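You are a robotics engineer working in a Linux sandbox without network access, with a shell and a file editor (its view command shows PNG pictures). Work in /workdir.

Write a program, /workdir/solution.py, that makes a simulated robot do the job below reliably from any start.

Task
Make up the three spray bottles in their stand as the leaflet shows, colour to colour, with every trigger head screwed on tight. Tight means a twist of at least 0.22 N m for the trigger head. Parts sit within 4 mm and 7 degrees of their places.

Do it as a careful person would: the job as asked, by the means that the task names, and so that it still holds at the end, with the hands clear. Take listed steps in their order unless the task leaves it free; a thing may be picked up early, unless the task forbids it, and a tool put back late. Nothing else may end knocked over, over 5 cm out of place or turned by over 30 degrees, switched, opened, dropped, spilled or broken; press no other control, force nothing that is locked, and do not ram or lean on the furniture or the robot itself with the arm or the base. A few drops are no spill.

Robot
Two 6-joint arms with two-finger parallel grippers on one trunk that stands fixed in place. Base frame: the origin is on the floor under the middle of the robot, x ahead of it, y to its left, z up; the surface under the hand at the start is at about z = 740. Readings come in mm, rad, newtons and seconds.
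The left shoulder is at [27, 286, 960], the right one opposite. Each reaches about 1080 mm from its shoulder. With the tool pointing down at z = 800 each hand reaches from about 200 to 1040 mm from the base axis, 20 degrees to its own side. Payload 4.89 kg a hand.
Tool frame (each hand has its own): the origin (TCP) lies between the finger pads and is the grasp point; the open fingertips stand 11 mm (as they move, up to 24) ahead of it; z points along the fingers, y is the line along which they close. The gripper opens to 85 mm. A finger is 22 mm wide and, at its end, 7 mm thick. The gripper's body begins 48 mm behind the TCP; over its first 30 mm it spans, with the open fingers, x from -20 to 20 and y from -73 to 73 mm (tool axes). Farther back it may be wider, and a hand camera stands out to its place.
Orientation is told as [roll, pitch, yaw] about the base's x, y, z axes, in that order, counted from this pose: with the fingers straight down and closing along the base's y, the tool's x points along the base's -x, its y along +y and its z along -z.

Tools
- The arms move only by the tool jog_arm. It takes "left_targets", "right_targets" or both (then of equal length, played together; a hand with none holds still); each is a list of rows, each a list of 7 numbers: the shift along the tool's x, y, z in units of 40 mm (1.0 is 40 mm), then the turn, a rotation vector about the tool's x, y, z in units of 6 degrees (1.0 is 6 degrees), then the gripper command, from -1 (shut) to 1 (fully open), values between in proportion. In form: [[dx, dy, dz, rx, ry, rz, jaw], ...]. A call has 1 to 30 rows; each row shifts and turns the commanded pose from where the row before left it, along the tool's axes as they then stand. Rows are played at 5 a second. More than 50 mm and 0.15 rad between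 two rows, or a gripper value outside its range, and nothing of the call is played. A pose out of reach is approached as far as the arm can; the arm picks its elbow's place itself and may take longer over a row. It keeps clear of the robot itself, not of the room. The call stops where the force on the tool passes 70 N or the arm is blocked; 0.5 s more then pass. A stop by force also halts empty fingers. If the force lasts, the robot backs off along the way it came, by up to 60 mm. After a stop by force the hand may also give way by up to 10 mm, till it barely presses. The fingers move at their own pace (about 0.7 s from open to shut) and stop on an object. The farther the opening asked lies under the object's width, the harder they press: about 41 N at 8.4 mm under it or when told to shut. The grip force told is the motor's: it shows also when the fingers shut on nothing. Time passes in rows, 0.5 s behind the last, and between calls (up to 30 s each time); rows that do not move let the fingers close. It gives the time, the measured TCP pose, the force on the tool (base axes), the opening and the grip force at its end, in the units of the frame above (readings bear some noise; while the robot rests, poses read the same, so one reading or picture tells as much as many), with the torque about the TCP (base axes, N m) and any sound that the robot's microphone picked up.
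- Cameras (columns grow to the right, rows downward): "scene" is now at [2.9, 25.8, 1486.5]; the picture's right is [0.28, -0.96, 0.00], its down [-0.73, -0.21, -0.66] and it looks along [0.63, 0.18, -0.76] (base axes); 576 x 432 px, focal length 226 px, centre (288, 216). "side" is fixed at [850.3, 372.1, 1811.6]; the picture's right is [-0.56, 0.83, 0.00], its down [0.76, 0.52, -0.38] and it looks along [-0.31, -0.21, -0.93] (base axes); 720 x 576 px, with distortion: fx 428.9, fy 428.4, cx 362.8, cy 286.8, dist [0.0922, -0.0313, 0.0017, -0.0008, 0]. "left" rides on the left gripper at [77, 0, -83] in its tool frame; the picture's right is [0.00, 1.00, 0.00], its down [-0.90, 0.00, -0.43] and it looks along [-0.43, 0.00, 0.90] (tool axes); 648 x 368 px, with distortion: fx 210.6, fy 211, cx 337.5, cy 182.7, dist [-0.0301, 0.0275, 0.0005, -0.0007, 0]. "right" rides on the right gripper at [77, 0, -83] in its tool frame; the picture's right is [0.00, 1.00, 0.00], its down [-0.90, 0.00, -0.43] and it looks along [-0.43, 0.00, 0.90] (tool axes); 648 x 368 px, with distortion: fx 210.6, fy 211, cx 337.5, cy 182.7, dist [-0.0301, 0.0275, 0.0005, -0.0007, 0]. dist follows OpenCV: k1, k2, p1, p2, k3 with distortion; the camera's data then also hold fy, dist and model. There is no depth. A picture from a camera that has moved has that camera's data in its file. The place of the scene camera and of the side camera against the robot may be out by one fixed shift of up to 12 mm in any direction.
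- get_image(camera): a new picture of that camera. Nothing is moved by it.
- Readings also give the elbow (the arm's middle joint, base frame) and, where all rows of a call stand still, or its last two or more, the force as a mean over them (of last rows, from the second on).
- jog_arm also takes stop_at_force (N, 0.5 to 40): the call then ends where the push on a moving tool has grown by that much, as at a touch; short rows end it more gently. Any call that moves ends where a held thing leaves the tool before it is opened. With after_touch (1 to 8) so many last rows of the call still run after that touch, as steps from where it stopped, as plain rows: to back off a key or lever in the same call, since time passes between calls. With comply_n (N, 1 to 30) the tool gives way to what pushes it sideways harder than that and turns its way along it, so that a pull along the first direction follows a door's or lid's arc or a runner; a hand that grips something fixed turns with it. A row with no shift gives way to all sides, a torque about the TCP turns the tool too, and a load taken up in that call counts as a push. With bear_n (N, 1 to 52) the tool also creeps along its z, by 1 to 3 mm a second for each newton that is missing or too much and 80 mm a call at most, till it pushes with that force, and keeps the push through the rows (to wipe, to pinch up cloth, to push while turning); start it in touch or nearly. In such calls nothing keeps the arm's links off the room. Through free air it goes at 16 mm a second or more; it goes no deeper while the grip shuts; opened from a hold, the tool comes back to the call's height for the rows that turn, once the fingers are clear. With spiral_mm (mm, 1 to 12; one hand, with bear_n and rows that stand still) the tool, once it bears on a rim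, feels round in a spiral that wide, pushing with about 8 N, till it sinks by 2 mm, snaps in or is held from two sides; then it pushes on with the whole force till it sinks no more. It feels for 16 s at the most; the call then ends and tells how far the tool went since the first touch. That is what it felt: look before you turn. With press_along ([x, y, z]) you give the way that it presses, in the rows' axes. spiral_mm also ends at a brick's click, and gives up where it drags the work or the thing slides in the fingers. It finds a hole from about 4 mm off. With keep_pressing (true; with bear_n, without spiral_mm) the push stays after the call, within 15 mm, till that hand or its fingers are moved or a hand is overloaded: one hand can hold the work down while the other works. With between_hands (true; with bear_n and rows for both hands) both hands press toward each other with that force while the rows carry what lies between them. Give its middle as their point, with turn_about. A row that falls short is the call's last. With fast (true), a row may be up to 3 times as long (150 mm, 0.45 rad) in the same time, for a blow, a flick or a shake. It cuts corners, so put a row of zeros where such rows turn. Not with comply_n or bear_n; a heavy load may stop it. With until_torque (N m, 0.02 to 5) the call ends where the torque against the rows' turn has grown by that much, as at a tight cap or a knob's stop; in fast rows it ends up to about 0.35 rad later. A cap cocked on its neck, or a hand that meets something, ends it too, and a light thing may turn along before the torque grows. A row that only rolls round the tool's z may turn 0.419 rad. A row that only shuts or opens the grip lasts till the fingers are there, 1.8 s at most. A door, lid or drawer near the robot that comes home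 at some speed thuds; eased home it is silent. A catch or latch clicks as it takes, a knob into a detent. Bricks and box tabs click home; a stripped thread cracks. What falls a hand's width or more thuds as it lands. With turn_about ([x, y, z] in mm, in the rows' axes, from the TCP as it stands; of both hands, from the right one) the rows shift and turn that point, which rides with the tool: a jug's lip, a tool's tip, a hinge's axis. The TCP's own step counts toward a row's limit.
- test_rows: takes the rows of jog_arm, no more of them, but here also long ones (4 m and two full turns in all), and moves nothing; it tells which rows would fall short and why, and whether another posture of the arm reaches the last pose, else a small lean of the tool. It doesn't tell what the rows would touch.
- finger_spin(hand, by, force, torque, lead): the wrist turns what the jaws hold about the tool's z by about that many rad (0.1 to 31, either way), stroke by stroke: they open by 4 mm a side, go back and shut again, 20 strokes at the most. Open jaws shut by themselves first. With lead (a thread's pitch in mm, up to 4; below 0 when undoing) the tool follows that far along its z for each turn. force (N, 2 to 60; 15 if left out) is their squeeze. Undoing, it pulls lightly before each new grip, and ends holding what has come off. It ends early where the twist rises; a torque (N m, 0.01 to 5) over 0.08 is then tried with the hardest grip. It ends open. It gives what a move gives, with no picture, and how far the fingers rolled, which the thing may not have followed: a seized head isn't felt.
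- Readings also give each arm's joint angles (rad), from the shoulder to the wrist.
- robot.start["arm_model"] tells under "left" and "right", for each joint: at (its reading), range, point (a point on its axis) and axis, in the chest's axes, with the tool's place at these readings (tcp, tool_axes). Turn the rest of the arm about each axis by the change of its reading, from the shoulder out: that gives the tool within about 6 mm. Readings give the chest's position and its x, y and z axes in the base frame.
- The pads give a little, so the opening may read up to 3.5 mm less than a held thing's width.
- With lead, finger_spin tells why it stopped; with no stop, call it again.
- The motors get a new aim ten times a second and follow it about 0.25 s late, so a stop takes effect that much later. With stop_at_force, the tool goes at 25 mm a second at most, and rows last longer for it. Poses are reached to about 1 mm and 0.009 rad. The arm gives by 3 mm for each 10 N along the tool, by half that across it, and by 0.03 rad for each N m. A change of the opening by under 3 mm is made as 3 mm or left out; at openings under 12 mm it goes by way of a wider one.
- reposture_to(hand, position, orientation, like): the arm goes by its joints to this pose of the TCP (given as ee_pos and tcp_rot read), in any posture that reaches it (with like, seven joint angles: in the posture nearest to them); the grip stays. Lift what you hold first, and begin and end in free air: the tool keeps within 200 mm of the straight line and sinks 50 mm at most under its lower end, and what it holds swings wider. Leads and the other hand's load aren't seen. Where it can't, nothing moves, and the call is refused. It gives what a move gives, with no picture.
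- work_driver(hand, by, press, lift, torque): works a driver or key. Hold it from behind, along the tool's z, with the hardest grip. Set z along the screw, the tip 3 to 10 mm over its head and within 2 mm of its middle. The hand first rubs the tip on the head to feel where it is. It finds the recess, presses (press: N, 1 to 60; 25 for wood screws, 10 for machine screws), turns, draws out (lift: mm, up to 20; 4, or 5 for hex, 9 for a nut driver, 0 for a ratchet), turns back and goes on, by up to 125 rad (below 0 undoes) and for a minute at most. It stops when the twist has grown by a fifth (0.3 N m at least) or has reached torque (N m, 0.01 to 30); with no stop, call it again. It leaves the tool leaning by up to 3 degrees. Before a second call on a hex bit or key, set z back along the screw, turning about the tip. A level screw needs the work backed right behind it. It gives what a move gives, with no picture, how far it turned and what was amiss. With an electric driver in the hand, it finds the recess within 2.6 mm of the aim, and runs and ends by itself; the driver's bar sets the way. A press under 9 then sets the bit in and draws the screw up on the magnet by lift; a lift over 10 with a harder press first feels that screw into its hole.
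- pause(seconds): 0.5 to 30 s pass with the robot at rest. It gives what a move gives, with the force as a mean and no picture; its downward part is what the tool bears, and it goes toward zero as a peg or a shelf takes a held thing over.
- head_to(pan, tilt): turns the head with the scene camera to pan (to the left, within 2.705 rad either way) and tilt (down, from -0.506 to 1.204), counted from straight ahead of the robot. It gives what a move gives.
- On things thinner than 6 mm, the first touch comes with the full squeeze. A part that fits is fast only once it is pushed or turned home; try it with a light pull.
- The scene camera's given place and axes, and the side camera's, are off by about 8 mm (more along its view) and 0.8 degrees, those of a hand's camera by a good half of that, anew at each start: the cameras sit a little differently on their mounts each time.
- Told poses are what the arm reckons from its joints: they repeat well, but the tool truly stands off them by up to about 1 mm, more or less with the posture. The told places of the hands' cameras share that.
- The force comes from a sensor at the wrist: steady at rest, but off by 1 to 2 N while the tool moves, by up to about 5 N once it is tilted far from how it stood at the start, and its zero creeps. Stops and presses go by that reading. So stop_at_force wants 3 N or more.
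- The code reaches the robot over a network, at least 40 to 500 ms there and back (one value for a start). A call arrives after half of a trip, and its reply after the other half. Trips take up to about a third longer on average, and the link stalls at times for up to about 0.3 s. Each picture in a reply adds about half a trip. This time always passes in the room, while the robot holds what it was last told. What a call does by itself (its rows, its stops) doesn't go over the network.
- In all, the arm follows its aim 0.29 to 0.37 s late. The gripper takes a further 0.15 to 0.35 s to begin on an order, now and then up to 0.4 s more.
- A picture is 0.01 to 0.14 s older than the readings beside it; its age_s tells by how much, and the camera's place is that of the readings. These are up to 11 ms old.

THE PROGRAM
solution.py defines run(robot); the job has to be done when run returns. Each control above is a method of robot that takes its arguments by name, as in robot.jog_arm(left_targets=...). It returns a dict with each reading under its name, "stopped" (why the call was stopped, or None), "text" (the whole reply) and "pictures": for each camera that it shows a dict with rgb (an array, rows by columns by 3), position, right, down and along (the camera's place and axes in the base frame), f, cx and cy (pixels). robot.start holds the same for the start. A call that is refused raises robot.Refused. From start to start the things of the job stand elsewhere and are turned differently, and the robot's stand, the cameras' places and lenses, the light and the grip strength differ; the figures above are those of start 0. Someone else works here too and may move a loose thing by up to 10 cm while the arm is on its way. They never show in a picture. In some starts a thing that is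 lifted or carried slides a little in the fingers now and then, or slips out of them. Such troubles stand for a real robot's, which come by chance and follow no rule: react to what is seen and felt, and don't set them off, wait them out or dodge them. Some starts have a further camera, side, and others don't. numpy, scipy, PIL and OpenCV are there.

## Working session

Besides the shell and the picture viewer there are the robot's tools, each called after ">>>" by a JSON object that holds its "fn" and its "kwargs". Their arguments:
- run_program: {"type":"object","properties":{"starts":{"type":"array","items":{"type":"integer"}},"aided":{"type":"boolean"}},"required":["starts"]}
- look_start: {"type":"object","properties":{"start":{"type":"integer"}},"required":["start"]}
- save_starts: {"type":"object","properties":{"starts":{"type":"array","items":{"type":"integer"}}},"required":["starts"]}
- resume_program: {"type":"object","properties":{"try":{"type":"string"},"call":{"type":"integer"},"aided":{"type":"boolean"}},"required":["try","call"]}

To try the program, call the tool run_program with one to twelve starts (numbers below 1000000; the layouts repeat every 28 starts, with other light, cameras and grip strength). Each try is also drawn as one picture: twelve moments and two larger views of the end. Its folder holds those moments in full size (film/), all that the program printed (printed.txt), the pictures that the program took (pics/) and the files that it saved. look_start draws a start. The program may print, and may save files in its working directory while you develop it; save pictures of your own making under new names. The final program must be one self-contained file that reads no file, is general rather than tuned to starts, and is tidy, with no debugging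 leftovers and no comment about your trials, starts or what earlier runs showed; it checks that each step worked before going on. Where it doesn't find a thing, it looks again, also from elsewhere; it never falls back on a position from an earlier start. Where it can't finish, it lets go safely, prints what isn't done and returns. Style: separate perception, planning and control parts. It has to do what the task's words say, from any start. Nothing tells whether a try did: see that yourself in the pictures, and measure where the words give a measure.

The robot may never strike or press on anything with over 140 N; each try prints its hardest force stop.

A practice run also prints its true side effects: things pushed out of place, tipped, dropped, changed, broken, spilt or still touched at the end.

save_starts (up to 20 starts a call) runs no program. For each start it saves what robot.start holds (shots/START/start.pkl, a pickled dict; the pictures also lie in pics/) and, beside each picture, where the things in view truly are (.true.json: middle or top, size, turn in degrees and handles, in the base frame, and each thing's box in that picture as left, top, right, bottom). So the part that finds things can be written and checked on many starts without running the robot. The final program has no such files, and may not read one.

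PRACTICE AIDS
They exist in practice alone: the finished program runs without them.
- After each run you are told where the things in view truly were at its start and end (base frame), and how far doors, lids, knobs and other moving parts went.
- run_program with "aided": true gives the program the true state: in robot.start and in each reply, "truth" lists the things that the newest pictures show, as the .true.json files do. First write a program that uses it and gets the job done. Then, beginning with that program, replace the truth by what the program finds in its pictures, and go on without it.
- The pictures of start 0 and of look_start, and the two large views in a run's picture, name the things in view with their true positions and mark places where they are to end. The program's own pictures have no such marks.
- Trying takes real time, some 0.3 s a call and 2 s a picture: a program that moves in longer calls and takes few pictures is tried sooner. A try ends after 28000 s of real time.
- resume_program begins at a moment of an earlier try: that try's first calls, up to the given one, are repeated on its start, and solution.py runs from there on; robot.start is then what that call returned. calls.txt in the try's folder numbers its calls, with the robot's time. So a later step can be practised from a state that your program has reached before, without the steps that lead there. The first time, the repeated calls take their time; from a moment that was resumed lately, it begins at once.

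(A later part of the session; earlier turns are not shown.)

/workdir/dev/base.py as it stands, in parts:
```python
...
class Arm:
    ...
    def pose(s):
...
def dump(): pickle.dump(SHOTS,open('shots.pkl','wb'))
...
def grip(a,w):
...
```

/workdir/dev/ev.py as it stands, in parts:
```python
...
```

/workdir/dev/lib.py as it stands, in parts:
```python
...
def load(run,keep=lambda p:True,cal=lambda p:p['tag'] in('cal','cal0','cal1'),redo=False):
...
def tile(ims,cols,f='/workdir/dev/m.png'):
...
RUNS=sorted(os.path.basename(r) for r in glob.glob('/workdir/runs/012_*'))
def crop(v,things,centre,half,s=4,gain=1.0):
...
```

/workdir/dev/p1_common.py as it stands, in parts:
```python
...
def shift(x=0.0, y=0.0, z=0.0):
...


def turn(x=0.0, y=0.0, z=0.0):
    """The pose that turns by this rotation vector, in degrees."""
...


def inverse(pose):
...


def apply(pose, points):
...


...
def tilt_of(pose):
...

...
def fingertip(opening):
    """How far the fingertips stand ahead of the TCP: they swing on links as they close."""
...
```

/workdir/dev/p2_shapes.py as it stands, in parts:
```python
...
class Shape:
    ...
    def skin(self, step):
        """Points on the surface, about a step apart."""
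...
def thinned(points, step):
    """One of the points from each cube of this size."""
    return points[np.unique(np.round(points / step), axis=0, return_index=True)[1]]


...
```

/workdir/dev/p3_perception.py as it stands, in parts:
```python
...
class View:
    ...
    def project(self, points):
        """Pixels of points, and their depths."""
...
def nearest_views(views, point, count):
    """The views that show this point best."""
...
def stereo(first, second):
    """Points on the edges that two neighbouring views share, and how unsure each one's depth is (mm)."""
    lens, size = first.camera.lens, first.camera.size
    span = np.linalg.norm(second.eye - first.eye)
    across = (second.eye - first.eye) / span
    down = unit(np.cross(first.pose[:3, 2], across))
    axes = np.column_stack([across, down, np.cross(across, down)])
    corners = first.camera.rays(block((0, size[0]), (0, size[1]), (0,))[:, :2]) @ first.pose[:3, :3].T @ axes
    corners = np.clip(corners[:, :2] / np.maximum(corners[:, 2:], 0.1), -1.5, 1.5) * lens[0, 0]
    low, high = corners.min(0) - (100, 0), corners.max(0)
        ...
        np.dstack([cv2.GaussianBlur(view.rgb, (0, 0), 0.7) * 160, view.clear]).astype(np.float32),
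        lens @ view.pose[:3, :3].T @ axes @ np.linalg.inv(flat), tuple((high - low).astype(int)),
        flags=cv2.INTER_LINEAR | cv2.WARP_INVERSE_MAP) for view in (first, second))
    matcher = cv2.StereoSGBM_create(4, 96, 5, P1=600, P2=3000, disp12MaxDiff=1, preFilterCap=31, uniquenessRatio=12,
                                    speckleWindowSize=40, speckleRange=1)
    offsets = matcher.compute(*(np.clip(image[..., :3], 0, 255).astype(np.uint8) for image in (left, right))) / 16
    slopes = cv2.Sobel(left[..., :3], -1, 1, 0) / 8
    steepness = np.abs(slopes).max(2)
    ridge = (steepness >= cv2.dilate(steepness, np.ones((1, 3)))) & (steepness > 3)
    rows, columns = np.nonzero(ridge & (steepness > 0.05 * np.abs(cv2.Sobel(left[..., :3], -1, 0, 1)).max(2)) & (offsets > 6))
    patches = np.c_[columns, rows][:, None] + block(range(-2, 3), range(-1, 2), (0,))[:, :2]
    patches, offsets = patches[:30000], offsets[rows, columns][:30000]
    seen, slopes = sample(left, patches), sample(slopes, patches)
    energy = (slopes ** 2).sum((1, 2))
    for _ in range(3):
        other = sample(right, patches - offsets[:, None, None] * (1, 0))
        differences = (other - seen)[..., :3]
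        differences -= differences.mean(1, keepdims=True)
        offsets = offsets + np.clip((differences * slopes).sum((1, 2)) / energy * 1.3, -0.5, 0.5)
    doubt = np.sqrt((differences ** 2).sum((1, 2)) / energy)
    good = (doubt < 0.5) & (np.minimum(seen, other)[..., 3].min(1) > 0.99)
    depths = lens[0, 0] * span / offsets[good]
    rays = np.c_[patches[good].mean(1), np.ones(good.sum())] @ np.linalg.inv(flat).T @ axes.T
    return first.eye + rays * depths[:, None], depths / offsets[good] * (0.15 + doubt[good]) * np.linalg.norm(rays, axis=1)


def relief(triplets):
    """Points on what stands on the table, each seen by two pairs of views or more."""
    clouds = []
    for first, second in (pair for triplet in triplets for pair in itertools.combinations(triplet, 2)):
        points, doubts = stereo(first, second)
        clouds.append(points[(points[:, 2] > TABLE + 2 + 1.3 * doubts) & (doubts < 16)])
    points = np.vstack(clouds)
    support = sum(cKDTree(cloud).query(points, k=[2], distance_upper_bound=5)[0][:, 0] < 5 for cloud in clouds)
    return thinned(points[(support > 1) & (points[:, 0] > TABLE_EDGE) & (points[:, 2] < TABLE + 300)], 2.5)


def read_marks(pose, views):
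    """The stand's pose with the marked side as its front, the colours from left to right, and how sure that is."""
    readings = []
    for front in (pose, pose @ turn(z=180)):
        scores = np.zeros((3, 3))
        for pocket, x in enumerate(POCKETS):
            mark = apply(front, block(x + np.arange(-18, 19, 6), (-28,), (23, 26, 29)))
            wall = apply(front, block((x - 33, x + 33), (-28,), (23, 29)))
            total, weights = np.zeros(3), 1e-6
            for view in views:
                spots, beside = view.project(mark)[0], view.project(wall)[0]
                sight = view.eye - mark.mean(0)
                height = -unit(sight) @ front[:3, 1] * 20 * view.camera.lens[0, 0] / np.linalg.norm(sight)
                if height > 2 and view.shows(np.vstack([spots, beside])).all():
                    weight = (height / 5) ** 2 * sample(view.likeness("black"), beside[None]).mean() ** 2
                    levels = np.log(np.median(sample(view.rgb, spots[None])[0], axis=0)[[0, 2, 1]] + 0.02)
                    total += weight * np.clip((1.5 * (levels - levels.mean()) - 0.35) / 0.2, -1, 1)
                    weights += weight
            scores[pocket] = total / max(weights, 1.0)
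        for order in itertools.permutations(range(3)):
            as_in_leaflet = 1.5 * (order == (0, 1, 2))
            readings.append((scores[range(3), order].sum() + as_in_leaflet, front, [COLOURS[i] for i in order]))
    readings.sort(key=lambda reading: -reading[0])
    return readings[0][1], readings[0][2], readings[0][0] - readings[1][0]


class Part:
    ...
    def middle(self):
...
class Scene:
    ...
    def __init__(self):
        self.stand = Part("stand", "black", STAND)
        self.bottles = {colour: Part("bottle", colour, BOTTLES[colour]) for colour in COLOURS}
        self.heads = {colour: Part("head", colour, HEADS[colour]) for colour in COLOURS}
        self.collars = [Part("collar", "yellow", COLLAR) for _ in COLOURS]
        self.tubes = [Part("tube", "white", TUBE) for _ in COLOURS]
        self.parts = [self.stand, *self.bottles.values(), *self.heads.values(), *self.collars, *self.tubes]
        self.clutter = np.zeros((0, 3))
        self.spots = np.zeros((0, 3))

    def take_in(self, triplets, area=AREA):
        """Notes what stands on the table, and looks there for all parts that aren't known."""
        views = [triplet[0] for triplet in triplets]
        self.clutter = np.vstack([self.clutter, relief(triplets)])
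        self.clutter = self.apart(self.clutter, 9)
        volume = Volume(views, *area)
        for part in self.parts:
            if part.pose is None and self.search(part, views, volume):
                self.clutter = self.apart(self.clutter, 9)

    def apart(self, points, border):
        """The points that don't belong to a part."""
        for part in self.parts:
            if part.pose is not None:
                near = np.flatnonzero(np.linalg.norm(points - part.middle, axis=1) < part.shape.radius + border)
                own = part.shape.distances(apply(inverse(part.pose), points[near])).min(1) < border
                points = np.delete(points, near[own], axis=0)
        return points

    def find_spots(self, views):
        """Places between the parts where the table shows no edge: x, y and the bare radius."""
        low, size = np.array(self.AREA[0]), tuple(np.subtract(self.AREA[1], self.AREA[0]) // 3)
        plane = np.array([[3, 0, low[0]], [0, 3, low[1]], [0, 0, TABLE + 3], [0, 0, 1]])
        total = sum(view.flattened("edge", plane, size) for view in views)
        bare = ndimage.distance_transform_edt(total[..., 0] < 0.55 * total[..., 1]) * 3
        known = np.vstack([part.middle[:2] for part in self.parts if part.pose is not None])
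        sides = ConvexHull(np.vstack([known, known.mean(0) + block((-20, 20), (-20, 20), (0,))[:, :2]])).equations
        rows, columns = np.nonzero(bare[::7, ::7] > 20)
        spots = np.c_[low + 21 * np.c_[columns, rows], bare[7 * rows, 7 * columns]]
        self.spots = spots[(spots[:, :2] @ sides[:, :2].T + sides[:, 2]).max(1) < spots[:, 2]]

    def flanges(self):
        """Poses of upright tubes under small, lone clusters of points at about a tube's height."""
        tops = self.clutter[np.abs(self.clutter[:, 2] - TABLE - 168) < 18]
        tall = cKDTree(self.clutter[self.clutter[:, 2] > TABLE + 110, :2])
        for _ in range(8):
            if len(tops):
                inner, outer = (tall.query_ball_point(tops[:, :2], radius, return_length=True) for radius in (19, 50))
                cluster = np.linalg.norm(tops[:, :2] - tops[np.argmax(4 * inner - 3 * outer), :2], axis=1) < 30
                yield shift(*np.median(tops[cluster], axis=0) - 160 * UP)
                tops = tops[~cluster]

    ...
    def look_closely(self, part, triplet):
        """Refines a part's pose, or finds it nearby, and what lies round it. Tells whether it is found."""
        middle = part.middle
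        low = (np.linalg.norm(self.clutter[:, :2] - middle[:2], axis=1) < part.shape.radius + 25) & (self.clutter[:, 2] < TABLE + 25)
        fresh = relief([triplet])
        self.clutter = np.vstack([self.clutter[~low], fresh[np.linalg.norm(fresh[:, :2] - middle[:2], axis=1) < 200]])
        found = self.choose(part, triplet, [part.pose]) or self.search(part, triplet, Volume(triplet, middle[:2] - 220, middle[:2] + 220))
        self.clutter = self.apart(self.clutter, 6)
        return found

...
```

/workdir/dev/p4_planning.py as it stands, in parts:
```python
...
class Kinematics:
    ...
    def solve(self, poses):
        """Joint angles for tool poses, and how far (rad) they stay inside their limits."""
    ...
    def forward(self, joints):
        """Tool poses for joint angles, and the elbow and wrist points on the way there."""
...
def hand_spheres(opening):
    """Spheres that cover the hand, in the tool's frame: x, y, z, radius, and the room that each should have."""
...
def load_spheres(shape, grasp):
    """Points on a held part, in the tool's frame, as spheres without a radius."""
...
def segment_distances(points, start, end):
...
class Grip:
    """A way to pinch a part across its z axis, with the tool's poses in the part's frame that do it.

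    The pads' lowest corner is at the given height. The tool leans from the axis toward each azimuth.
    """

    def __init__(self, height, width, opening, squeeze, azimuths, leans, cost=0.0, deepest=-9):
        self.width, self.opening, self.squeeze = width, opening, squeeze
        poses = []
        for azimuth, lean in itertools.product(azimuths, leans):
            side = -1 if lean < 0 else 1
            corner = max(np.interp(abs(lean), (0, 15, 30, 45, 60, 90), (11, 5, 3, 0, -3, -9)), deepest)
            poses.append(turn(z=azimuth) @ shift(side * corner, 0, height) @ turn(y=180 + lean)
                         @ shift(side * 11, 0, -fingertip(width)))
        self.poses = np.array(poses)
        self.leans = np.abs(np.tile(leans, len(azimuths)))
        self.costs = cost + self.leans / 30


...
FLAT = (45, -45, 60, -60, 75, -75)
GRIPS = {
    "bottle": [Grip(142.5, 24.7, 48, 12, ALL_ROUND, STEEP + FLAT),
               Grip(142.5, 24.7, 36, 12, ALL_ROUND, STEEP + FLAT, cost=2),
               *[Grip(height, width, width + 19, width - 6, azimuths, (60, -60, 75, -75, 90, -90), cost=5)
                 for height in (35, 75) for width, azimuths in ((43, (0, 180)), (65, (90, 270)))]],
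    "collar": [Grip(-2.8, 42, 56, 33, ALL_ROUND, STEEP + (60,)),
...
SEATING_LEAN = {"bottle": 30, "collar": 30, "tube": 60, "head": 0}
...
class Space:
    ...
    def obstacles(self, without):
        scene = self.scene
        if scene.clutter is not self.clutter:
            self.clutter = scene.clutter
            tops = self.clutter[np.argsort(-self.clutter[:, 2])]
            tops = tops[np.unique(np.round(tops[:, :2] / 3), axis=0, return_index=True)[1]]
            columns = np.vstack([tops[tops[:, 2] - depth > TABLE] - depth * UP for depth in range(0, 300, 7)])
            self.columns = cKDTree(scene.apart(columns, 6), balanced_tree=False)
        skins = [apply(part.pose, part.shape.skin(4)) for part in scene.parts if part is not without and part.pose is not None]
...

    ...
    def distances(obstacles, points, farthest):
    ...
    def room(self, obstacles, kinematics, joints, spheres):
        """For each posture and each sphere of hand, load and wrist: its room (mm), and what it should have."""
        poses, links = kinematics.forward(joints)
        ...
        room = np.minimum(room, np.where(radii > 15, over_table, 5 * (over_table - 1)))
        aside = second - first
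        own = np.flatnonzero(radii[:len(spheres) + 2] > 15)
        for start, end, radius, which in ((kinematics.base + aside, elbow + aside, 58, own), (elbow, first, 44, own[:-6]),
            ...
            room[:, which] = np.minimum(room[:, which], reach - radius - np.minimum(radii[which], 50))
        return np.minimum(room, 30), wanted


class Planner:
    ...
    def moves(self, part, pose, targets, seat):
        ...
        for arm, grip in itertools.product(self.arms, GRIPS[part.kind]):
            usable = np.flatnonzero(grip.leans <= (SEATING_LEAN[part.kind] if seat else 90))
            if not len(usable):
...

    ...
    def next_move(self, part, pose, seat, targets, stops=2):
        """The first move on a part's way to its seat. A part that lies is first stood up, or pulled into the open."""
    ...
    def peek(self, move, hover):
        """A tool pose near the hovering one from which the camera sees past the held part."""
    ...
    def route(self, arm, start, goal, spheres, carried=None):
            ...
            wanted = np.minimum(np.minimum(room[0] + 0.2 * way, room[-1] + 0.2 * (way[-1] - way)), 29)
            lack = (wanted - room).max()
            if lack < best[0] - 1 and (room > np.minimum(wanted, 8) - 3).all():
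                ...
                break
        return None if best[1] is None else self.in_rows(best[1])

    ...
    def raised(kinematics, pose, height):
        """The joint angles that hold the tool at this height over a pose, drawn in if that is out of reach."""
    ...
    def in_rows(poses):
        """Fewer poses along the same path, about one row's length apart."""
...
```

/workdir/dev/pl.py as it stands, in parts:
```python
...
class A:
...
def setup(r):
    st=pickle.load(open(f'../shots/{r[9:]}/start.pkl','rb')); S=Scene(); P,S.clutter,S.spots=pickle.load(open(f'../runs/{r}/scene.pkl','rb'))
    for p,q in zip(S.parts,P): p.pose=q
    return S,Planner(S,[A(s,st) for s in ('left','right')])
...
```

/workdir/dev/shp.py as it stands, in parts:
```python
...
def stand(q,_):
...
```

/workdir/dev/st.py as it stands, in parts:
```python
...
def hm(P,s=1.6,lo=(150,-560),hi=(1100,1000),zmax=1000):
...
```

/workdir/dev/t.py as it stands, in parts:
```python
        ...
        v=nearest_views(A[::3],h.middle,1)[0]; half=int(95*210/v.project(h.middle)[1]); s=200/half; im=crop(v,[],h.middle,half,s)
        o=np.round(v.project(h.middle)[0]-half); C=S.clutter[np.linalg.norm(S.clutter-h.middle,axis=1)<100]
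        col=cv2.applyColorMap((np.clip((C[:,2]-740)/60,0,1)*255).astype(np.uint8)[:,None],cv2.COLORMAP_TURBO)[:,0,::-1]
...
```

View /workdir/dev/m.png

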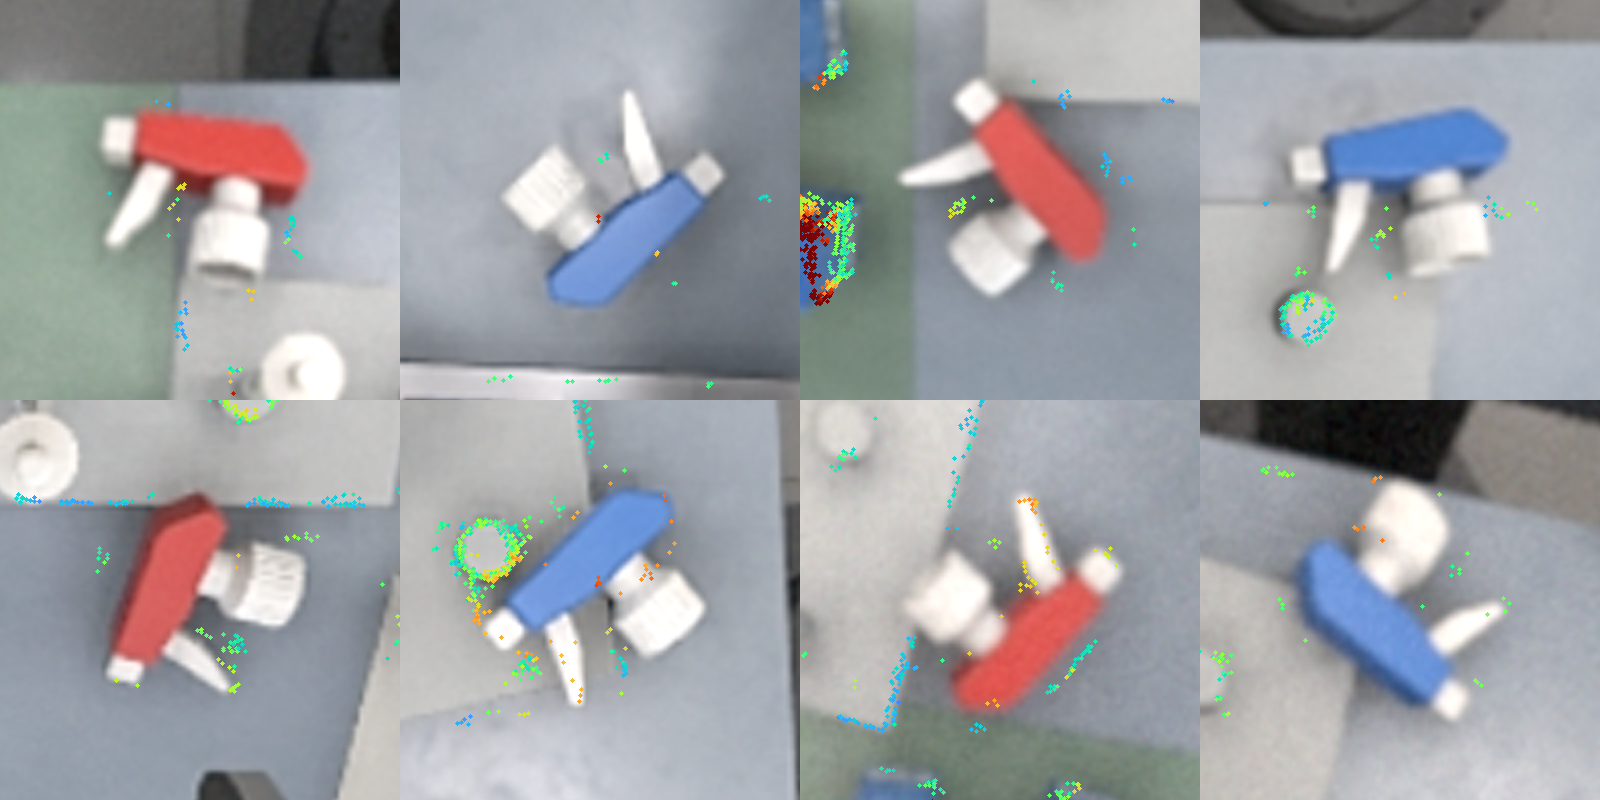

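```bash
cd /workdir/dev; python - <<'E'
s=open('p3_perception.py').read()
s=s.replace('''    """Points on the edges that two neighbouring views share, and how unsure each one's depth is (mm)."""''','''    """Points on the edges that two neighbouring views share, and for each the vector by which it may be off."""''')
s=s.replace('''    return first.eye + rays * depths[:, None], depths / offsets[good] * (0.15 + doubt[good]) * np.linalg.norm(rays, axis=1)''','''    return first.eye + rays * depths[:, None], rays * (depths / offsets[good] * (0.15 + doubt[good]))[:, None]''')
old=s[s.index("def relief(triplets):"):s.index("def read_marks(")]
new='''def relief(triplets):
    """Points on what stands on the table, each seen by two pairs of views or more, with their error vectors."""
    clouds = []
    for first, second in (pair for triplet in triplets for pair in itertools.combinations(triplet, 2)):
        points, errors = stereo(first, second)
        doubts, heights = np.linalg.norm(errors, axis=1), points[:, 2] - TABLE
        kept = (heights > 2 + 1.3 * doubts) & (heights < 300) & (doubts < 16) & (points[:, 0] > TABLE_EDGE)
        clouds.append(np.c_[points, errors][kept])
    found = np.vstack(clouds)
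    support = sum(cKDTree(cloud[:, :3]).query(found[:, :3], k=[2], distance_upper_bound=5)[0][:, 0] < 5 for cloud in clouds)
    return thinned(found[support > 1], 2.5)


'''
s=s.replace(old,new)
old=s[s.index("    def apart(self, points, border):"):s.index("    def find_spots(self, views):")]
new='''    def apart(self, points, border):
        """Which of these points lie farther than the border from every part."""
        free = np.ones(len(points), bool)
        for part in self.parts:
            if part.pose is not None:
                near = np.flatnonzero(np.linalg.norm(points - part.middle, axis=1) < part.shape.radius + border)
                free[near] &= part.shape.distances(apply(inverse(part.pose), points[near])).min(1) > border
        return free

    def sift_clutter(self):
        """Drops the points that, within their errors, lie on a part."""
        for share in (0, 1, -1, 2, -2, 3, -3, 4, -4):
            self.clutter = self.clutter[self.apart(self.clutter[:, :3] + share * self.clutter[:, 3:], 5)]

'''
s=s.replace(old,new).replace("self.clutter = self.apart(self.clutter, 9)","self.sift_clutter()").replace("self.clutter = self.apart(self.clutter, 6)","self.sift_clutter()")
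s=s.replace("self.clutter = np.zeros((0, 3))","self.clutter = np.zeros((0, 6))").replace("tops = self.clutter[np.abs(self.clutter[:, 2] - TABLE - 168) < 18]","tops = self.clutter[np.abs(self.clutter[:, 2] - TABLE - 168) < 18, :3]")
open('p3_perception.py','w').write(s)
s=open('p2_shapes.py').read()
s=s.replace("np.unique(np.round(points / step), axis=0","np.unique(np.round(points[:, :3] / step), axis=0"); open('p2_shapes.py','w').write(s)
s=open('p4_planning.py').read()
s=s.replace("tops = self.clutter[np.argsort(-self.clutter[:, 2])]","tops = self.clutter[np.argsort(-self.clutter[:, 2]), :3]").replace("cKDTree(scene.apart(columns, 6), balanced_tree=False)","cKDTree(columns[scene.apart(columns, 5)], balanced_tree=False)")
open('p4_planning.py','w').write(s)
E
sed -i 's/C=S.clutter\[np.linalg.norm(S.clutter-h.middle,axis=1)<100\]/C=S.clutter[np.linalg.norm(S.clutter[:,:3]-h.middle,axis=1)<100,:3]/' t.py
export OMP_NUM_THREADS=1; (python ev.py 0 > o0.txt 2>&1 &  python ev.py 1 > o1.txt 2>&1; wait); cat o0.txt o1.txt | cut -c1-150; python t.py; python -c "
import cv2; cv2.imwrite('m.png',cv2.resize(cv2.imread('m.png'),None,fx=.7,fy=.7,interpolation=cv2.INTER_AREA))"
```

```text
start11 49 170 s70:1 M0.1 rbg y0.3 | b66:3 | b60:1 | b69:1 | h65:2 | h61:0 | h60:2 | c79:0 | c70:0 | c67:1 | t49:1 | t47:2 | t45:2
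start19 48 131 s65:0 M1.1 rbg y-0.1 | b71:1 | b72:1 | b71:1 | h64:1 | h59:2 | h71:1 | c77:2 | c72:1 | c56:2 | t45:1 | t43:1 | t42:1
start25 49 161 s74:2 M1.5 rbg y0.5 | b75:3 | b76:3 | b71:1 | h64:2 | h64:0 | h71:1 | c78:2 | c73:3 | c72:2 | t46:1 | t43:1 | t43:2
start4 48 211 s64:1 M4.3 rbg y0.1 | b73:3 | b74:2 | b76:2 | h62:2 | h59:2 | h68:2 | c77:2 | c74:2 | c67:2 | t45:3 | t47:3 | t44:2
start8 49 132 s67:1 M0.0 rbg y0.2 | b73:2 | b78:1 | b70:0 | h65:1 | h66:2 | h62:1 | c77:3 | c65:2 | c64:2 t4 | t48:1 | t47:2 | t45:1
start12 50 212 s70:1 M0.4 rbg y0.4 | b73:1 | b75:1 | b67:0 | h66:2 | h66:2 | h57:1 | c72:1 | c72:1 | c67:1 | t49:0 | t48:1 | t47:2
start22 49 166 s68:1 M0.6 rbg y0.4 | b76:2 | b80:1 | b81:1 | h67:2 | h61:2 | h77:2 | c76:1 | c73:1 | c56:2 t5 | t48:2 | t47:2 | t43:2
start27 50 242 s75:0 M0.6 rbg y0.2 | b70:2 | b54:1 | b77:2 | h62:1 | h65:1 | h67:2 | c74:1 | c69:2 t3 | c65:1 | t47:1 | t44:1 | t44:1
start5 49 202 s78:1 M0.2 rbg y-0.3 | b74:1 | b63:1 | b72:1 | h66:2 | h62:2 | h63:1 | c72:1 | c71:1 | c71:1 | t46:2 | t45:1 | t43:1
start9 45 172 s65:1 M1.4 rbg y-0.3 | b69:2 | b61:1 | b68:1 | h72:3 | h63:1 | h70:1 | c68:2 | c65:4 t9 | c63:2 | t48:2 | t46:2 | t42:2
```

View /workdir/dev/m.png

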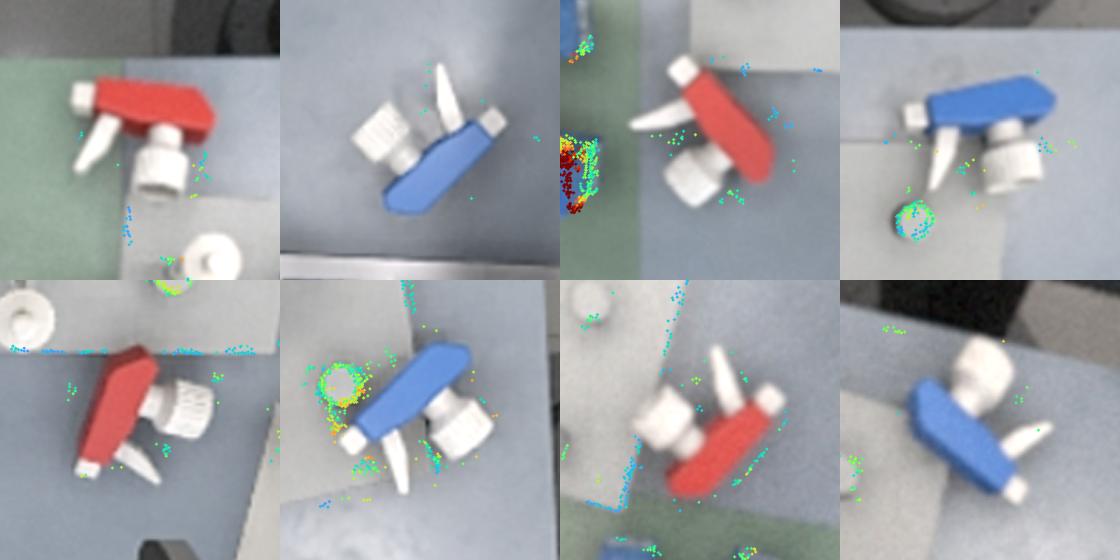

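```bash
cd /workdir/dev; python - <<'E'
s=open('p3_perception.py').read()
old=s[s.index("    ridge = (steepness >= cv2.dilate"):s.index("    patches = np.c_[columns, rows][:, None]")]
new='''    strongest = cv2.dilate(np.maximum(steepness, np.abs(cv2.Sobel(left[..., :3], -1, 0, 1)).max(2) / 8), np.ones((15, 15)))
    ridge = (steepness >= cv2.dilate(steepness, np.ones((1, 3)))) & (steepness > np.maximum(3, 0.33 * strongest))
    rows, columns = np.nonzero(ridge & (offsets > 6))
'''
s=s.replace(old,new); open('p3_perception.py','w').write(s)
E
cat > rs.py <<'E'
from pl import *
for r in RUNS[int(sys.argv[1])::2]:
    S,P=setup(r); A=load(r); n=len(S.clutter); S.clutter=relief([A[k:k+3] for k in range(0,51,3)]); S.sift_clutter(); print(r,n,len(S.clutter))
    pickle.dump(([p.pose for p in S.parts],S.clutter,S.spots),open(f'../runs/{r}/scene.pkl','wb'))
E
export OMP_NUM_THREADS=1; (python rs.py 0 > o0.txt 2>&1 &  python rs.py 1 > o1.txt 2>&1; wait); cat o0.txt o1.txt | cut -c1-150; python t.py; python -c "
import cv2; cv2.imwrite('m.png',cv2.resize(cv2.imread('m.png'),None,fx=.7,fy=.7,interpolation=cv2.INTER_AREA))"
```

```text
012_start11 53524 40284
012_start19 35956 25920
012_start25 43239 30961
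012_start4 48581 36125
012_start8 51483 39194
012_start12 56146 41564
012_start22 45129 32518
012_start27 48816 36849
012_start5 51298 39223
012_start9 28642 22674Traceback (most recent call last):
  File "/workdir/dev/t.py", line 8, in <module>
    col=cv2.applyColorMap((np.clip((C[:,2]-740)/60,0,1)*255).astype(np.uint8)[:,None],cv2.COLORMAP_TURBO)[:,0,::-1]
        ~~~~~~~~~~~~~~~~~~~~~~~~~~~~~~~~~~~~~~~~~~~~~~~~~~~~~~~~~~~~~~~~~~~~~~~~~~~~~~~~~~~~~~~~~~~~~~~~~^^^^^^^^^^
TypeError: 'NoneType' object is not subscriptable
```

View /workdir/dev/m.png

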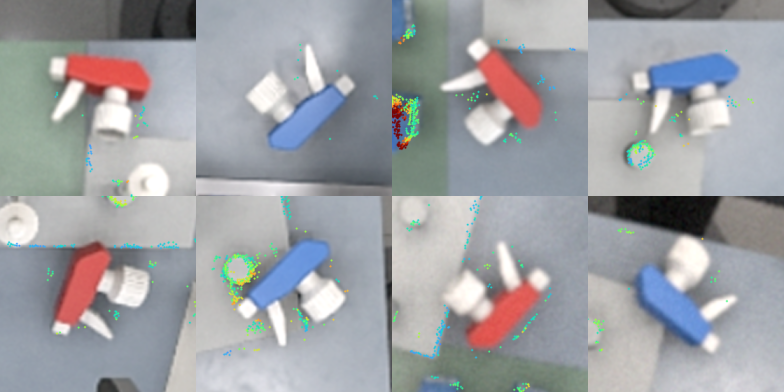

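```bash
cd /workdir/dev; sed -i 's/^        col=cv2.applyColorMap/        C=np.vstack([C,[[0,0,0]]]); col=cv2.applyColorMap/' t.py; python t.py && python -c "
import cv2; cv2.imwrite('m.png',cv2.resize(cv2.imread('m.png'),None,fx=.7,fy=.7,interpolation=cv2.INTER_AREA))"
```

```text
(no output)
```

View /workdir/dev/m.png

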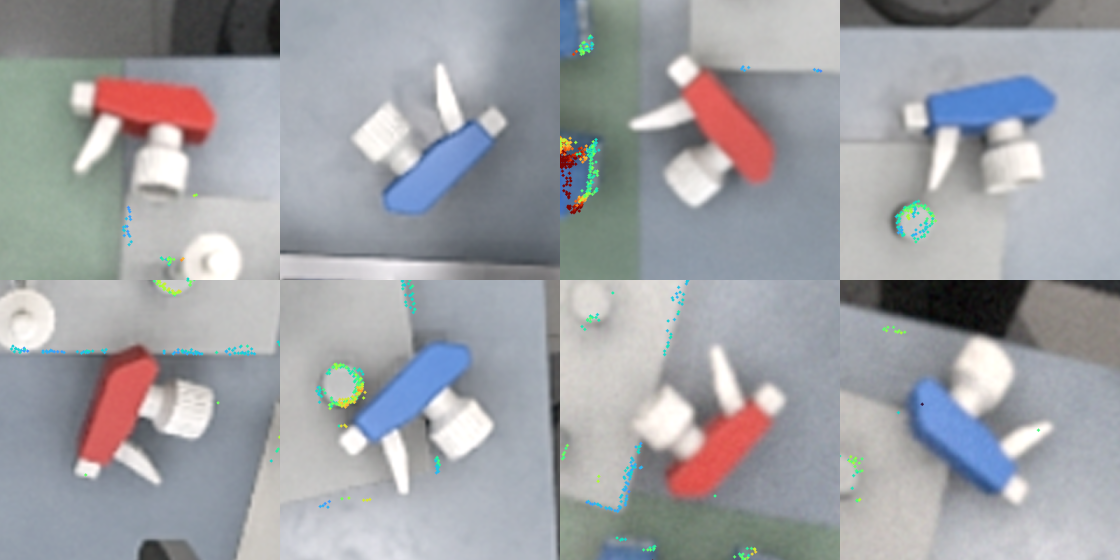

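```bash
cd /workdir/dev; python - <<'E'
s=open('p4_planning.py').read()
old=s[s.index("        aside = second - first\n"):s.index("        return np.minimum(room, 30), wanted")]
new='''        base, aside = kinematics.base, second - first
        hand = np.flatnonzero((spheres[:, 3] > 15) & (spheres[:, 2] > -160))
        bulky = np.flatnonzero(radii[:len(spheres) + 2] > 15)
        for start, end, radius, which in ((elbow, first, 44, hand), (base + aside, elbow + aside, 58, bulky),
                                          (base, base + aside, 66, bulky), (base, base * (1, 1, 0), 85, bulky),
                                          (UP, 1500 * UP, 110, bulky)):
            reach = segment_distances(centres[:, which], start[..., None, :], end[..., None, :])
            room[:, which] = np.minimum(room[:, which], reach - radius - np.minimum(radii[which], 50))
'''
s=s.replace(old,new); open('p4_planning.py','w').write(s)
E
export OMP_NUM_THREADS=1; (timeout 550 python pl.py 0 > o0.txt 2>&1 & timeout 550 python pl.py 1 > o1.txt 2>&1; wait); cat o0.txt o1.txt | tr ';' '\n' | grep -E '==|NO|->|Error|line'
```

```text
== 012_start11
  red bottle l g0 L0 c0.4 10/7/NOROUTE 2s
  green bottle l g4 L60 c11.8 ->[402  49] 14/39/26 l g0 L0 c0.1 16/31/17 5s
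  red head l g2 L59 c5.4 ->[333 -53] 11/13/21 l g0 L0 c0.5 9/16/31 2s
  blue head r g2 L80 c10.0 ->[305 183] 7/16/4 l g2 L59 c5.3 ->[308 208] 9/21/26 r g0 L0 c0.3 4/15/9 11s
  green head l g2 L59 c5.6 ->[354   4] 24/26/22 l g0 L0 c0.6 7/17/35 3s
== 012_start19
  red head r g2 L59 c11.3 ->[ 429 -101] 9/20/24 l g0 L0 c0.2 6/7/11 2s
  blue head r g2 L59 c7.1 ->[408 -32] 20/18/36 l g0 L0 c0.2 6/28/10 2s
== 012_start25
  blue bottle l g5 L75 c10.3 ->[423 406] 15/33/29 l g0 L0 c0.2 9/9/8 3s
  red head r g2 L59 c5.7 ->[481  98] 30/26/NOROUTE l g0 L0 c0.3 6/15/9 4s
  blue head l g2 L59 c23.3 ->[415 372] 9/19/20 l g0 L0 c0.6 10/9/29 6s
== 012_start4
  green bottle l g0 L30 c3.7 ->[738 406] 19/17/30 l g0 L0 c0.2 7/11/20 3s
  red head r g2 L59 c5.5 ->[373  36] 13/8/23 r g0 L0 c0.5 9/18/27 3s
  blue head l g2 L59 c5.6 ->[396  10] 7/11/21 l g0 L0 c0.5 7/15/22 5s
== 012_start8
  blue bottle l g3 L75 c13.2 ->[423 406] 25/37/31 l g0 L0 c0.3 11/13/11 7s
  red head l g2 L59 c5.7 ->[408 388] 10/23/33 r g0 L0 c0.3 23/28/11 4s
  blue head r g2 L59 c6.0 ->[331 246] 7/11/18 r g0 L0 c0.6 8/14/23 2s
  green head r g2 L59 c10.4 ->[410 125] 12/9/23 l g0 L0 c0.3 18/9/15 3s
== 012_start12
  blue bottle l g0 L60 c4.8 ->[612 301] 16/6/23 l g0 L0 c0.2 14/18/15 7s
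  blue head r g2 L59 c5.9 ->[289 162] 19/12/27 r g0 L0 c0.6 9/9/26 4s
  green head l g2 L59 c5.5 ->[354 115] 8/15/23 l g0 L0 c0.7 5/13/NOROUTE 3s
== 012_start22
  green bottle l g1 L75 c7.6 ->[780 385] 11/29/23 l g0 L0 c0.2 21/9/8 6s
  red head r g3 L59 c8.3 ->[408 -74] 9/21/26 l g0 L0 c0.2 12/19/7 4s
  blue head r g2 L80 c20.0 ->[387 -70] 17/15/5 r g2 L59 c6.0 ->[408  46] 7/9/21 l g0 L0 c0.2 8/3/7 20s
== 012_start27
  blue bottle NONE 0s
  green bottle l g0 L30 c4.2 ->[654 -56] 20/15/42 l g0 L0 c0.4 18/3/18 5s
  red head r g2 L70 c10.3 ->[618 -73] 12/6/4 r g2 L59 c5.4 ->[554  21] 4/26/27 r g0 L0 c0.4 10/18/22 16s
  blue head r g2 L59 c5.6 ->[286 124] 8/19/29 l g0 L0 c0.5 7/15/25 3s
== 012_start5
  red head r g2 L70 c10.0 ->[267 169] 20/12/25 l g2 L59 c5.4 ->[291 220] 7/17/24 r g0 L0 c0.5 2/41/29 29s
  blue head r g2 L59 c5.8 ->[289 162] 7/16/20 r g0 L0 c0.6 9/9/26 4s
== 012_start9
  green bottle l g5 L75 c12.3 ->[507 259] 13/30/27 l g0 L0 c0.3 21/5/14 6s
  blue head r g2 L59 c5.5 ->[450  67] 13/7/NOROUTE l g0 L0 c0.2 6/3/11 3s
```

```bash
cd /workdir/dev; cat > t.py <<'E'
from pl import *
def whyroute(P,arm,start,goal,spheres,carried):
    obs,kin=P.space.obstacles(carried),arm.kinematics
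    for height in min(start[2,3],goal[2,3])+np.array([0,120,280,400]):
        keys=[kin.solve(start)[0],P.raised(kin,start,height),P.raised(kin,goal,height),kin.solve(goal)[0]]
        joints=np.vstack([np.linspace(a,b,int((np.abs(b-a)/(1,1,1,2,2,4)).max()/0.012)+2) for a,b in zip(keys,keys[1:])]); poses=kin.forward(joints)[0]
        room=P.space.room(obs,kin,joints,spheres)[0]; way=np.r_[0,np.cumsum(np.linalg.norm(np.diff(poses[:,:3,3],axis=0),axis=1))][:,None]
        wanted=np.minimum(np.minimum(room[0]+0.2*way,room[-1]+0.2*(way[-1]-way)),29); bad=np.minimum(wanted,8)-3-room; i,k=np.unravel_index(bad.argmax(),bad.shape)
        c=apply(poses[i],spheres[min(k,len(spheres)-1),:3])
        print(round(height),'lack %.1f bad %.1f at way %.0f/%.0f sph %d/%d room %.1f'%((wanted-room).max(),bad.max(),way[i,0],way[-1,0],k,len(spheres),room[i,k]),c.round(),[round(t.query(c)[0],1) for t in obs])
S,P=setup('012_start11'); b=S.bottles['red']; m=P.next_move(b,b.pose,S.stand,np.array([S.stand.pose@shift(-115,0,13)@turn(z=a) for a in (0,180)]))
hv=shift(z=m.hover)@m.target@m.grasp; whyroute(P,m.arm,shift(*m.lift[-1])@b.pose@m.grasp,P.peek(m,hv),np.vstack([hand_spheres(m.grip.width),load_spheres(b.shape,m.grasp)]),b)
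C=S.clutter[:,:3]; C=C[np.linalg.norm(C[:,:2]-b.pose[:2,3],axis=1)<45]; print(apply(inverse(b.pose),C[C[:,2]>760]).round())
S,P=setup('012_start27'); b=S.bottles['blue']; A=load('012_start27'); ims=[]
for v in nearest_views(A[::3],b.middle,3):
    half=int(170*210/v.project(b.middle)[1]); s=200/half; im=crop(v,[],b.middle,half,s); ims.append(im)
import st
im=st.hm(np.vstack([S.clutter[:,:3],apply(b.pose,b.shape.skin(4))]),s=1,lo=b.middle[:2]-200,hi=b.middle[:2]+200); ims.append(im); tile(ims,4); print(b.pose)
E
python t.py
```

```text
947 lack 28.8 bad 4.8 at way 311/515 sph 164/309 room 0.2 [624. 174. 858.] [88.4, 0.2]
1067 lack 25.3 bad 1.3 at way 136/708 sph 262/309 room 3.7 [478. 472. 918.] [3.7, 187.1]
1227 lack 25.5 bad 1.8 at way 20/1039 sph 221/309 room 3.2 [473. 474. 911.] [3.2, 185.3]
1347 lack 23.6 bad 1.7 at way 14/1260 sph 221/309 room 3.3 [473. 474. 905.] [3.3, 181.9]
[[ 23.  32.  23.]
 [ 26.  30.  21.]
 [ 25.  29.  23.]
 [ 28.  30.  22.]
 [ 29.  28.  22.]
 [-32.  25.  15.]
 [ 29.  26.  22.]
 [ 16.  10. 172.]
 [-35. -24.  17.]
 [-29. -25.  16.]
 [-27. -25.  22.]
 [-27. -26.  18.]
 [-24. -26.  19.]
 [ 13. -28.  15.]
 [-20. -30.  16.]
 [-26. -31.  17.]
 [-23. -31.  17.]
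 [-21. -31.  15.]
 [-18. -31.  16.]
 [-27. -35.  16.]
 [-25. -35.  16.]
 [ 18. -35.  15.]
 [ 18. -35.  20.]
 [  7. -37.  18.]
 [ 11. -36.  17.]
 [ 10. -37.  20.]
 [ 11. -37.  21.]
 [ 13. -38.  15.]
 [ 12. -37.  17.]
 [ 14. -37.  21.]
 [ 15. -37.  17.]
 [ 16. -38.  20.]
 [ 17. -37.  15.]
 [ 18. -38.  18.]
 [ 20. -37.  15.]
 [ 21. -38.  18.]
 [  9. -39.  17.]
 [ 11. -38.  17.]]
[[ -0.08   0.47   0.88 611.35]
 [ -0.13   0.87  -0.48 500.88]
 [ -0.99  -0.16  -0.01 774.4 ]
 [  0.     0.     0.     1.  ]]
```

View /workdir/dev/m.png

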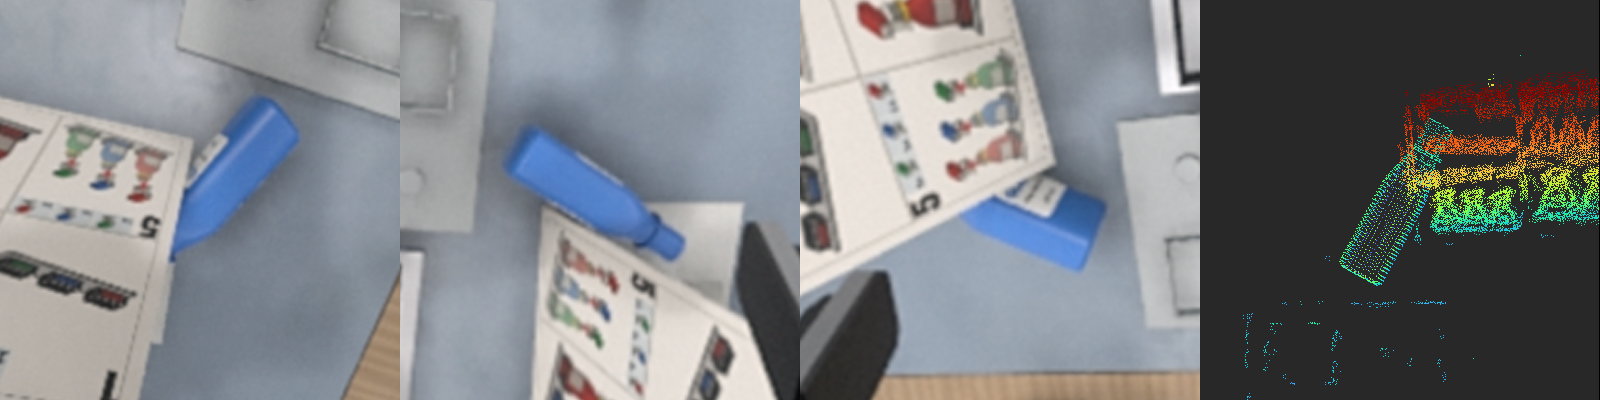

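```bash
cd /workdir/dev; python - <<'E'
s=open('p3_perception.py').read()
s=s.replace('''        """Drops the points that, within their errors, lie on a part."""
''','''        """Drops the points that, within their errors, lie on a part, and the lone ones."""
''').replace('''share * self.clutter[:, 3:], 5)]
''','''share * self.clutter[:, 3:], 5)]
        points = self.clutter[:, :3]
        self.clutter = self.clutter[cKDTree(points).query_ball_point(points, 10, return_length=True) > 3]
''')
open('p3_perception.py','w').write(s)
s=open('p4_planning.py').read()
s=s.replace('''    The pads' lowest corner is at the given height. The tool leans from the axis toward each azimuth.
''','''    The tool leans from the axis toward each azimuth, with the pads' lowest corner at the given height.
    From below it is the other way up, and the height is that of the highest corner.
''').replace("cost=0.0, deepest=-9):","cost=0.0, deepest=-9, from_below=False):")
s=s.replace('''            poses.append(turn(z=azimuth) @ shift(side * corner, 0, height) @ turn(y=180 + lean)
                         @ shift(side * 11, 0, -fingertip(width)))
        self.poses = np.array(poses)
        self.leans = np.abs(np.tile(leans, len(azimuths)))
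        self.costs = cost + self.leans / 30
''','''            poses.append(shift(z=height) @ turn(x=180 * from_below) @ turn(z=azimuth) @ shift(side * corner)
                         @ turn(y=180 + lean) @ shift(side * 11, 0, -fingertip(width)))
        self.poses = np.array(poses)
        self.leans = np.round([180 - tilt_of(pose) for pose in poses])
        self.costs = cost + self.leans / 40
''')
s=s.replace('''               *[Grip(height, width, width + 19, width - 6, azimuths, (60, -60, 75, -75, 90, -90), cost=5)
                 for height in (35, 75) for width, azimuths in ((43, (0, 180)), (65, (90, 270)))]],''','''               *[Grip(height, width, width + 19, width - 6, azimuths, FLAT[2:], cost=6, from_below=height < 50)
                 for height in (75, 35) for width, azimuths in ((43, (0, 180)), (65, (90, 270)))]],''')
s=s.replace("(SEATING_LEAN[part.kind] if seat else 90)","(SEATING_LEAN[part.kind] if seat else 180)")
old=s[s.index("            lack = (wanted - room).max()"):s.index("        return None if best[1] is None else self.in_rows(best[1])")]
new='''            lack = np.linalg.norm(np.maximum(wanted - room, 0).max(0) * np.where(room.min(0) < 10, 3, 1))
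            if lack < 0.9 * best[0] and (room > np.minimum(wanted, 4) - 2.5).all():
                best = lack, poses
            if best[0] < 6:
                break
'''
s=s.replace(old,new)
open('p4_planning.py','w').write(s)
E
sed -i 's/    for p,q in zip(S.parts,P): p.pose=q$/    for p,q in zip(S.parts,P): p.pose=q\n    S.sift_clutter()/' pl.py
export OMP_NUM_THREADS=1; (timeout 550 python pl.py 0 > o0.txt 2>&1 & timeout 550 python pl.py 1 > o1.txt 2>&1; wait); cat o0.txt o1.txt | tr ';' '\n' | grep -E '==|NO|->.*->|bottle.*->|c[0-9][0-9]\.|Error|line'
cat > t.py <<'E'
from lib import *
for kind,shape in (('bottle',BOTTLES['red']),('collar',COLLAR),('tube',TUBE),('head',HEADS['red'])):
    for n,g in enumerate(GRIPS[kind]):
        tree=cKDTree(shape.skin(1.5)); o={}
        for G,L in zip(g.poses,g.leans):
            sp=hand_spheres(g.opening); a=min((tree.query(apply(G@shift(z=-b),sp[:,:3]))[0]-sp[:,3]).min() for b in range(0,60,5))
            sp=hand_spheres(g.width); sp=sp[sp[:,3]>6]; c=(tree.query(apply(G,sp[:,:3]))[0]-sp[:,3]).min()
            o.setdefault(int(L),[]).append((a,c))
        print(kind,n,{k:np.min(v,0).round(1).tolist() for k,v in o.items()})
E
python t.py
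```

```text
== 012_start11
  green bottle l g2 L60 c12.3 ->[402  49] 14/39/26 l g0 L0 c0.1 16/31/17 9s
  blue head r g2 L80 c8.8 ->[305 183] 7/16/4 l g2 L59 c4.7 ->[305 225] 9/21/28 r g0 L0 c0.3 4/18/7 11s
== 012_start19
  blue head r g2 L60 c8.4 ->[455 -74] 22/9/14 l g2 L59 c4.8 ->[417 199] 8/19/17 r g0 L0 c0.5 7/7/29 16s
== 012_start25
  blue bottle l g3 L75 c10.7 ->[423 406] 15/33/29 l g0 L0 c0.2 9/9/8 3s
  blue head l g2 L59 c22.8 ->[415 372] 9/19/20 l g0 L0 c0.6 10/9/28 6s
== 012_start4
  green bottle l g0 L30 c3.4 ->[738 406] 18/17/30 l g0 L0 c0.2 7/11/20 3s
== 012_start8
  blue bottle l g5 L105 c14.8 ->[417  72] 17/25/25 l g0 L45 c3.7 ->[696 532] 17/15/20 l g0 L0 c0.2 10/23/16 11s
== 012_start12
  blue bottle l g0 L60 c4.3 ->[612 301] 16/6/22 l g0 L0 c0.2 14/18/15 6s
== 012_start22
  green bottle l g1 L75 c7.0 ->[780 385] 11/29/23 l g0 L0 c0.2 21/9/8 4s
== 012_start27
  blue bottle l g4 L104 c15.0 ->[580 213] SLIDE 17/13/18 l g0 L45 c3.7 ->[654 -56] 9/12/28 r g0 L0 c0.2 22/19/11 11s
  green bottle l g0 L30 c4.0 ->[654 -56] 38/8/42 l g0 L0 c0.4 18/3/18 5s
  red head r g2 L70 c9.4 ->[225  92] 12/6/20 l g2 L59 c5.0 ->[270 241] 8/18/19 r g0 L0 c0.5 4/29/28 19s
== 012_start5
  red head r g2 L60 c8.6 ->[255 226] 19/12/23 l g2 L59 c5.0 ->[312 283] 7/19/26 r g0 L0 c0.5 3/41/29 41s
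== 012_start9
  green bottle l g3 L75 c12.7 ->[507 259] 13/30/27 l g0 L0 c0.3 21/5/14 4s
bottle 0 {0: [9.2, 7.9], 15: [9.8, 8.8], 30: [9.9, 11.0], 45: [9.7, 11.4], 60: [9.2, 12.4], 75: [8.5, 15.0]}
bottle 1 {0: [3.9, 7.9], 15: [4.5, 8.8], 30: [4.5, 11.0], 45: [4.5, 11.4], 60: [4.5, 12.4], 75: [4.0, 15.0]}
bottle 2 {60: [9.6, 4.5], 75: [9.6, 4.6]}
bottle 3 {60: [9.5, 10.4], 75: [9.5, 11.7]}
bottle 4 {120: [9.6, 2.5], 105: [9.6, 2.1]}
bottle 5 {120: [9.5, 6.5], 105: [9.5, 8.8]}
collar 0 {0: [7.7, 27.8], 15: [7.8, 27.6], 30: [7.7, 26.0], 60: [7.6, 20.1]}
collar 1 {0: [4.2, 27.8], 15: [4.2, 27.6], 30: [4.2, 26.0], 60: [4.1, 20.1]}
tube 0 {0: [2.6, 26.0], 15: [3.4, 26.5], 30: [3.8, 26.8]}
tube 1 {45: [3.2, 26.3], 60: [3.0, 27.7]}
head 0 {0: [11.0, 6.3], 15: [11.0, 5.6], 30: [11.0, 2.8]}
head 1 {0: [5.5, 6.3], 15: [5.5, 5.6], 30: [5.5, 2.8]}
head 2 {60: [-5.6, -5.5], 70: [-0.6, 1.1], 80: [1.4, 7.2]}
head 3 {60: [-5.7, -5.5], 70: [1.5, 1.1], 80: [2.8, 7.2]}
```

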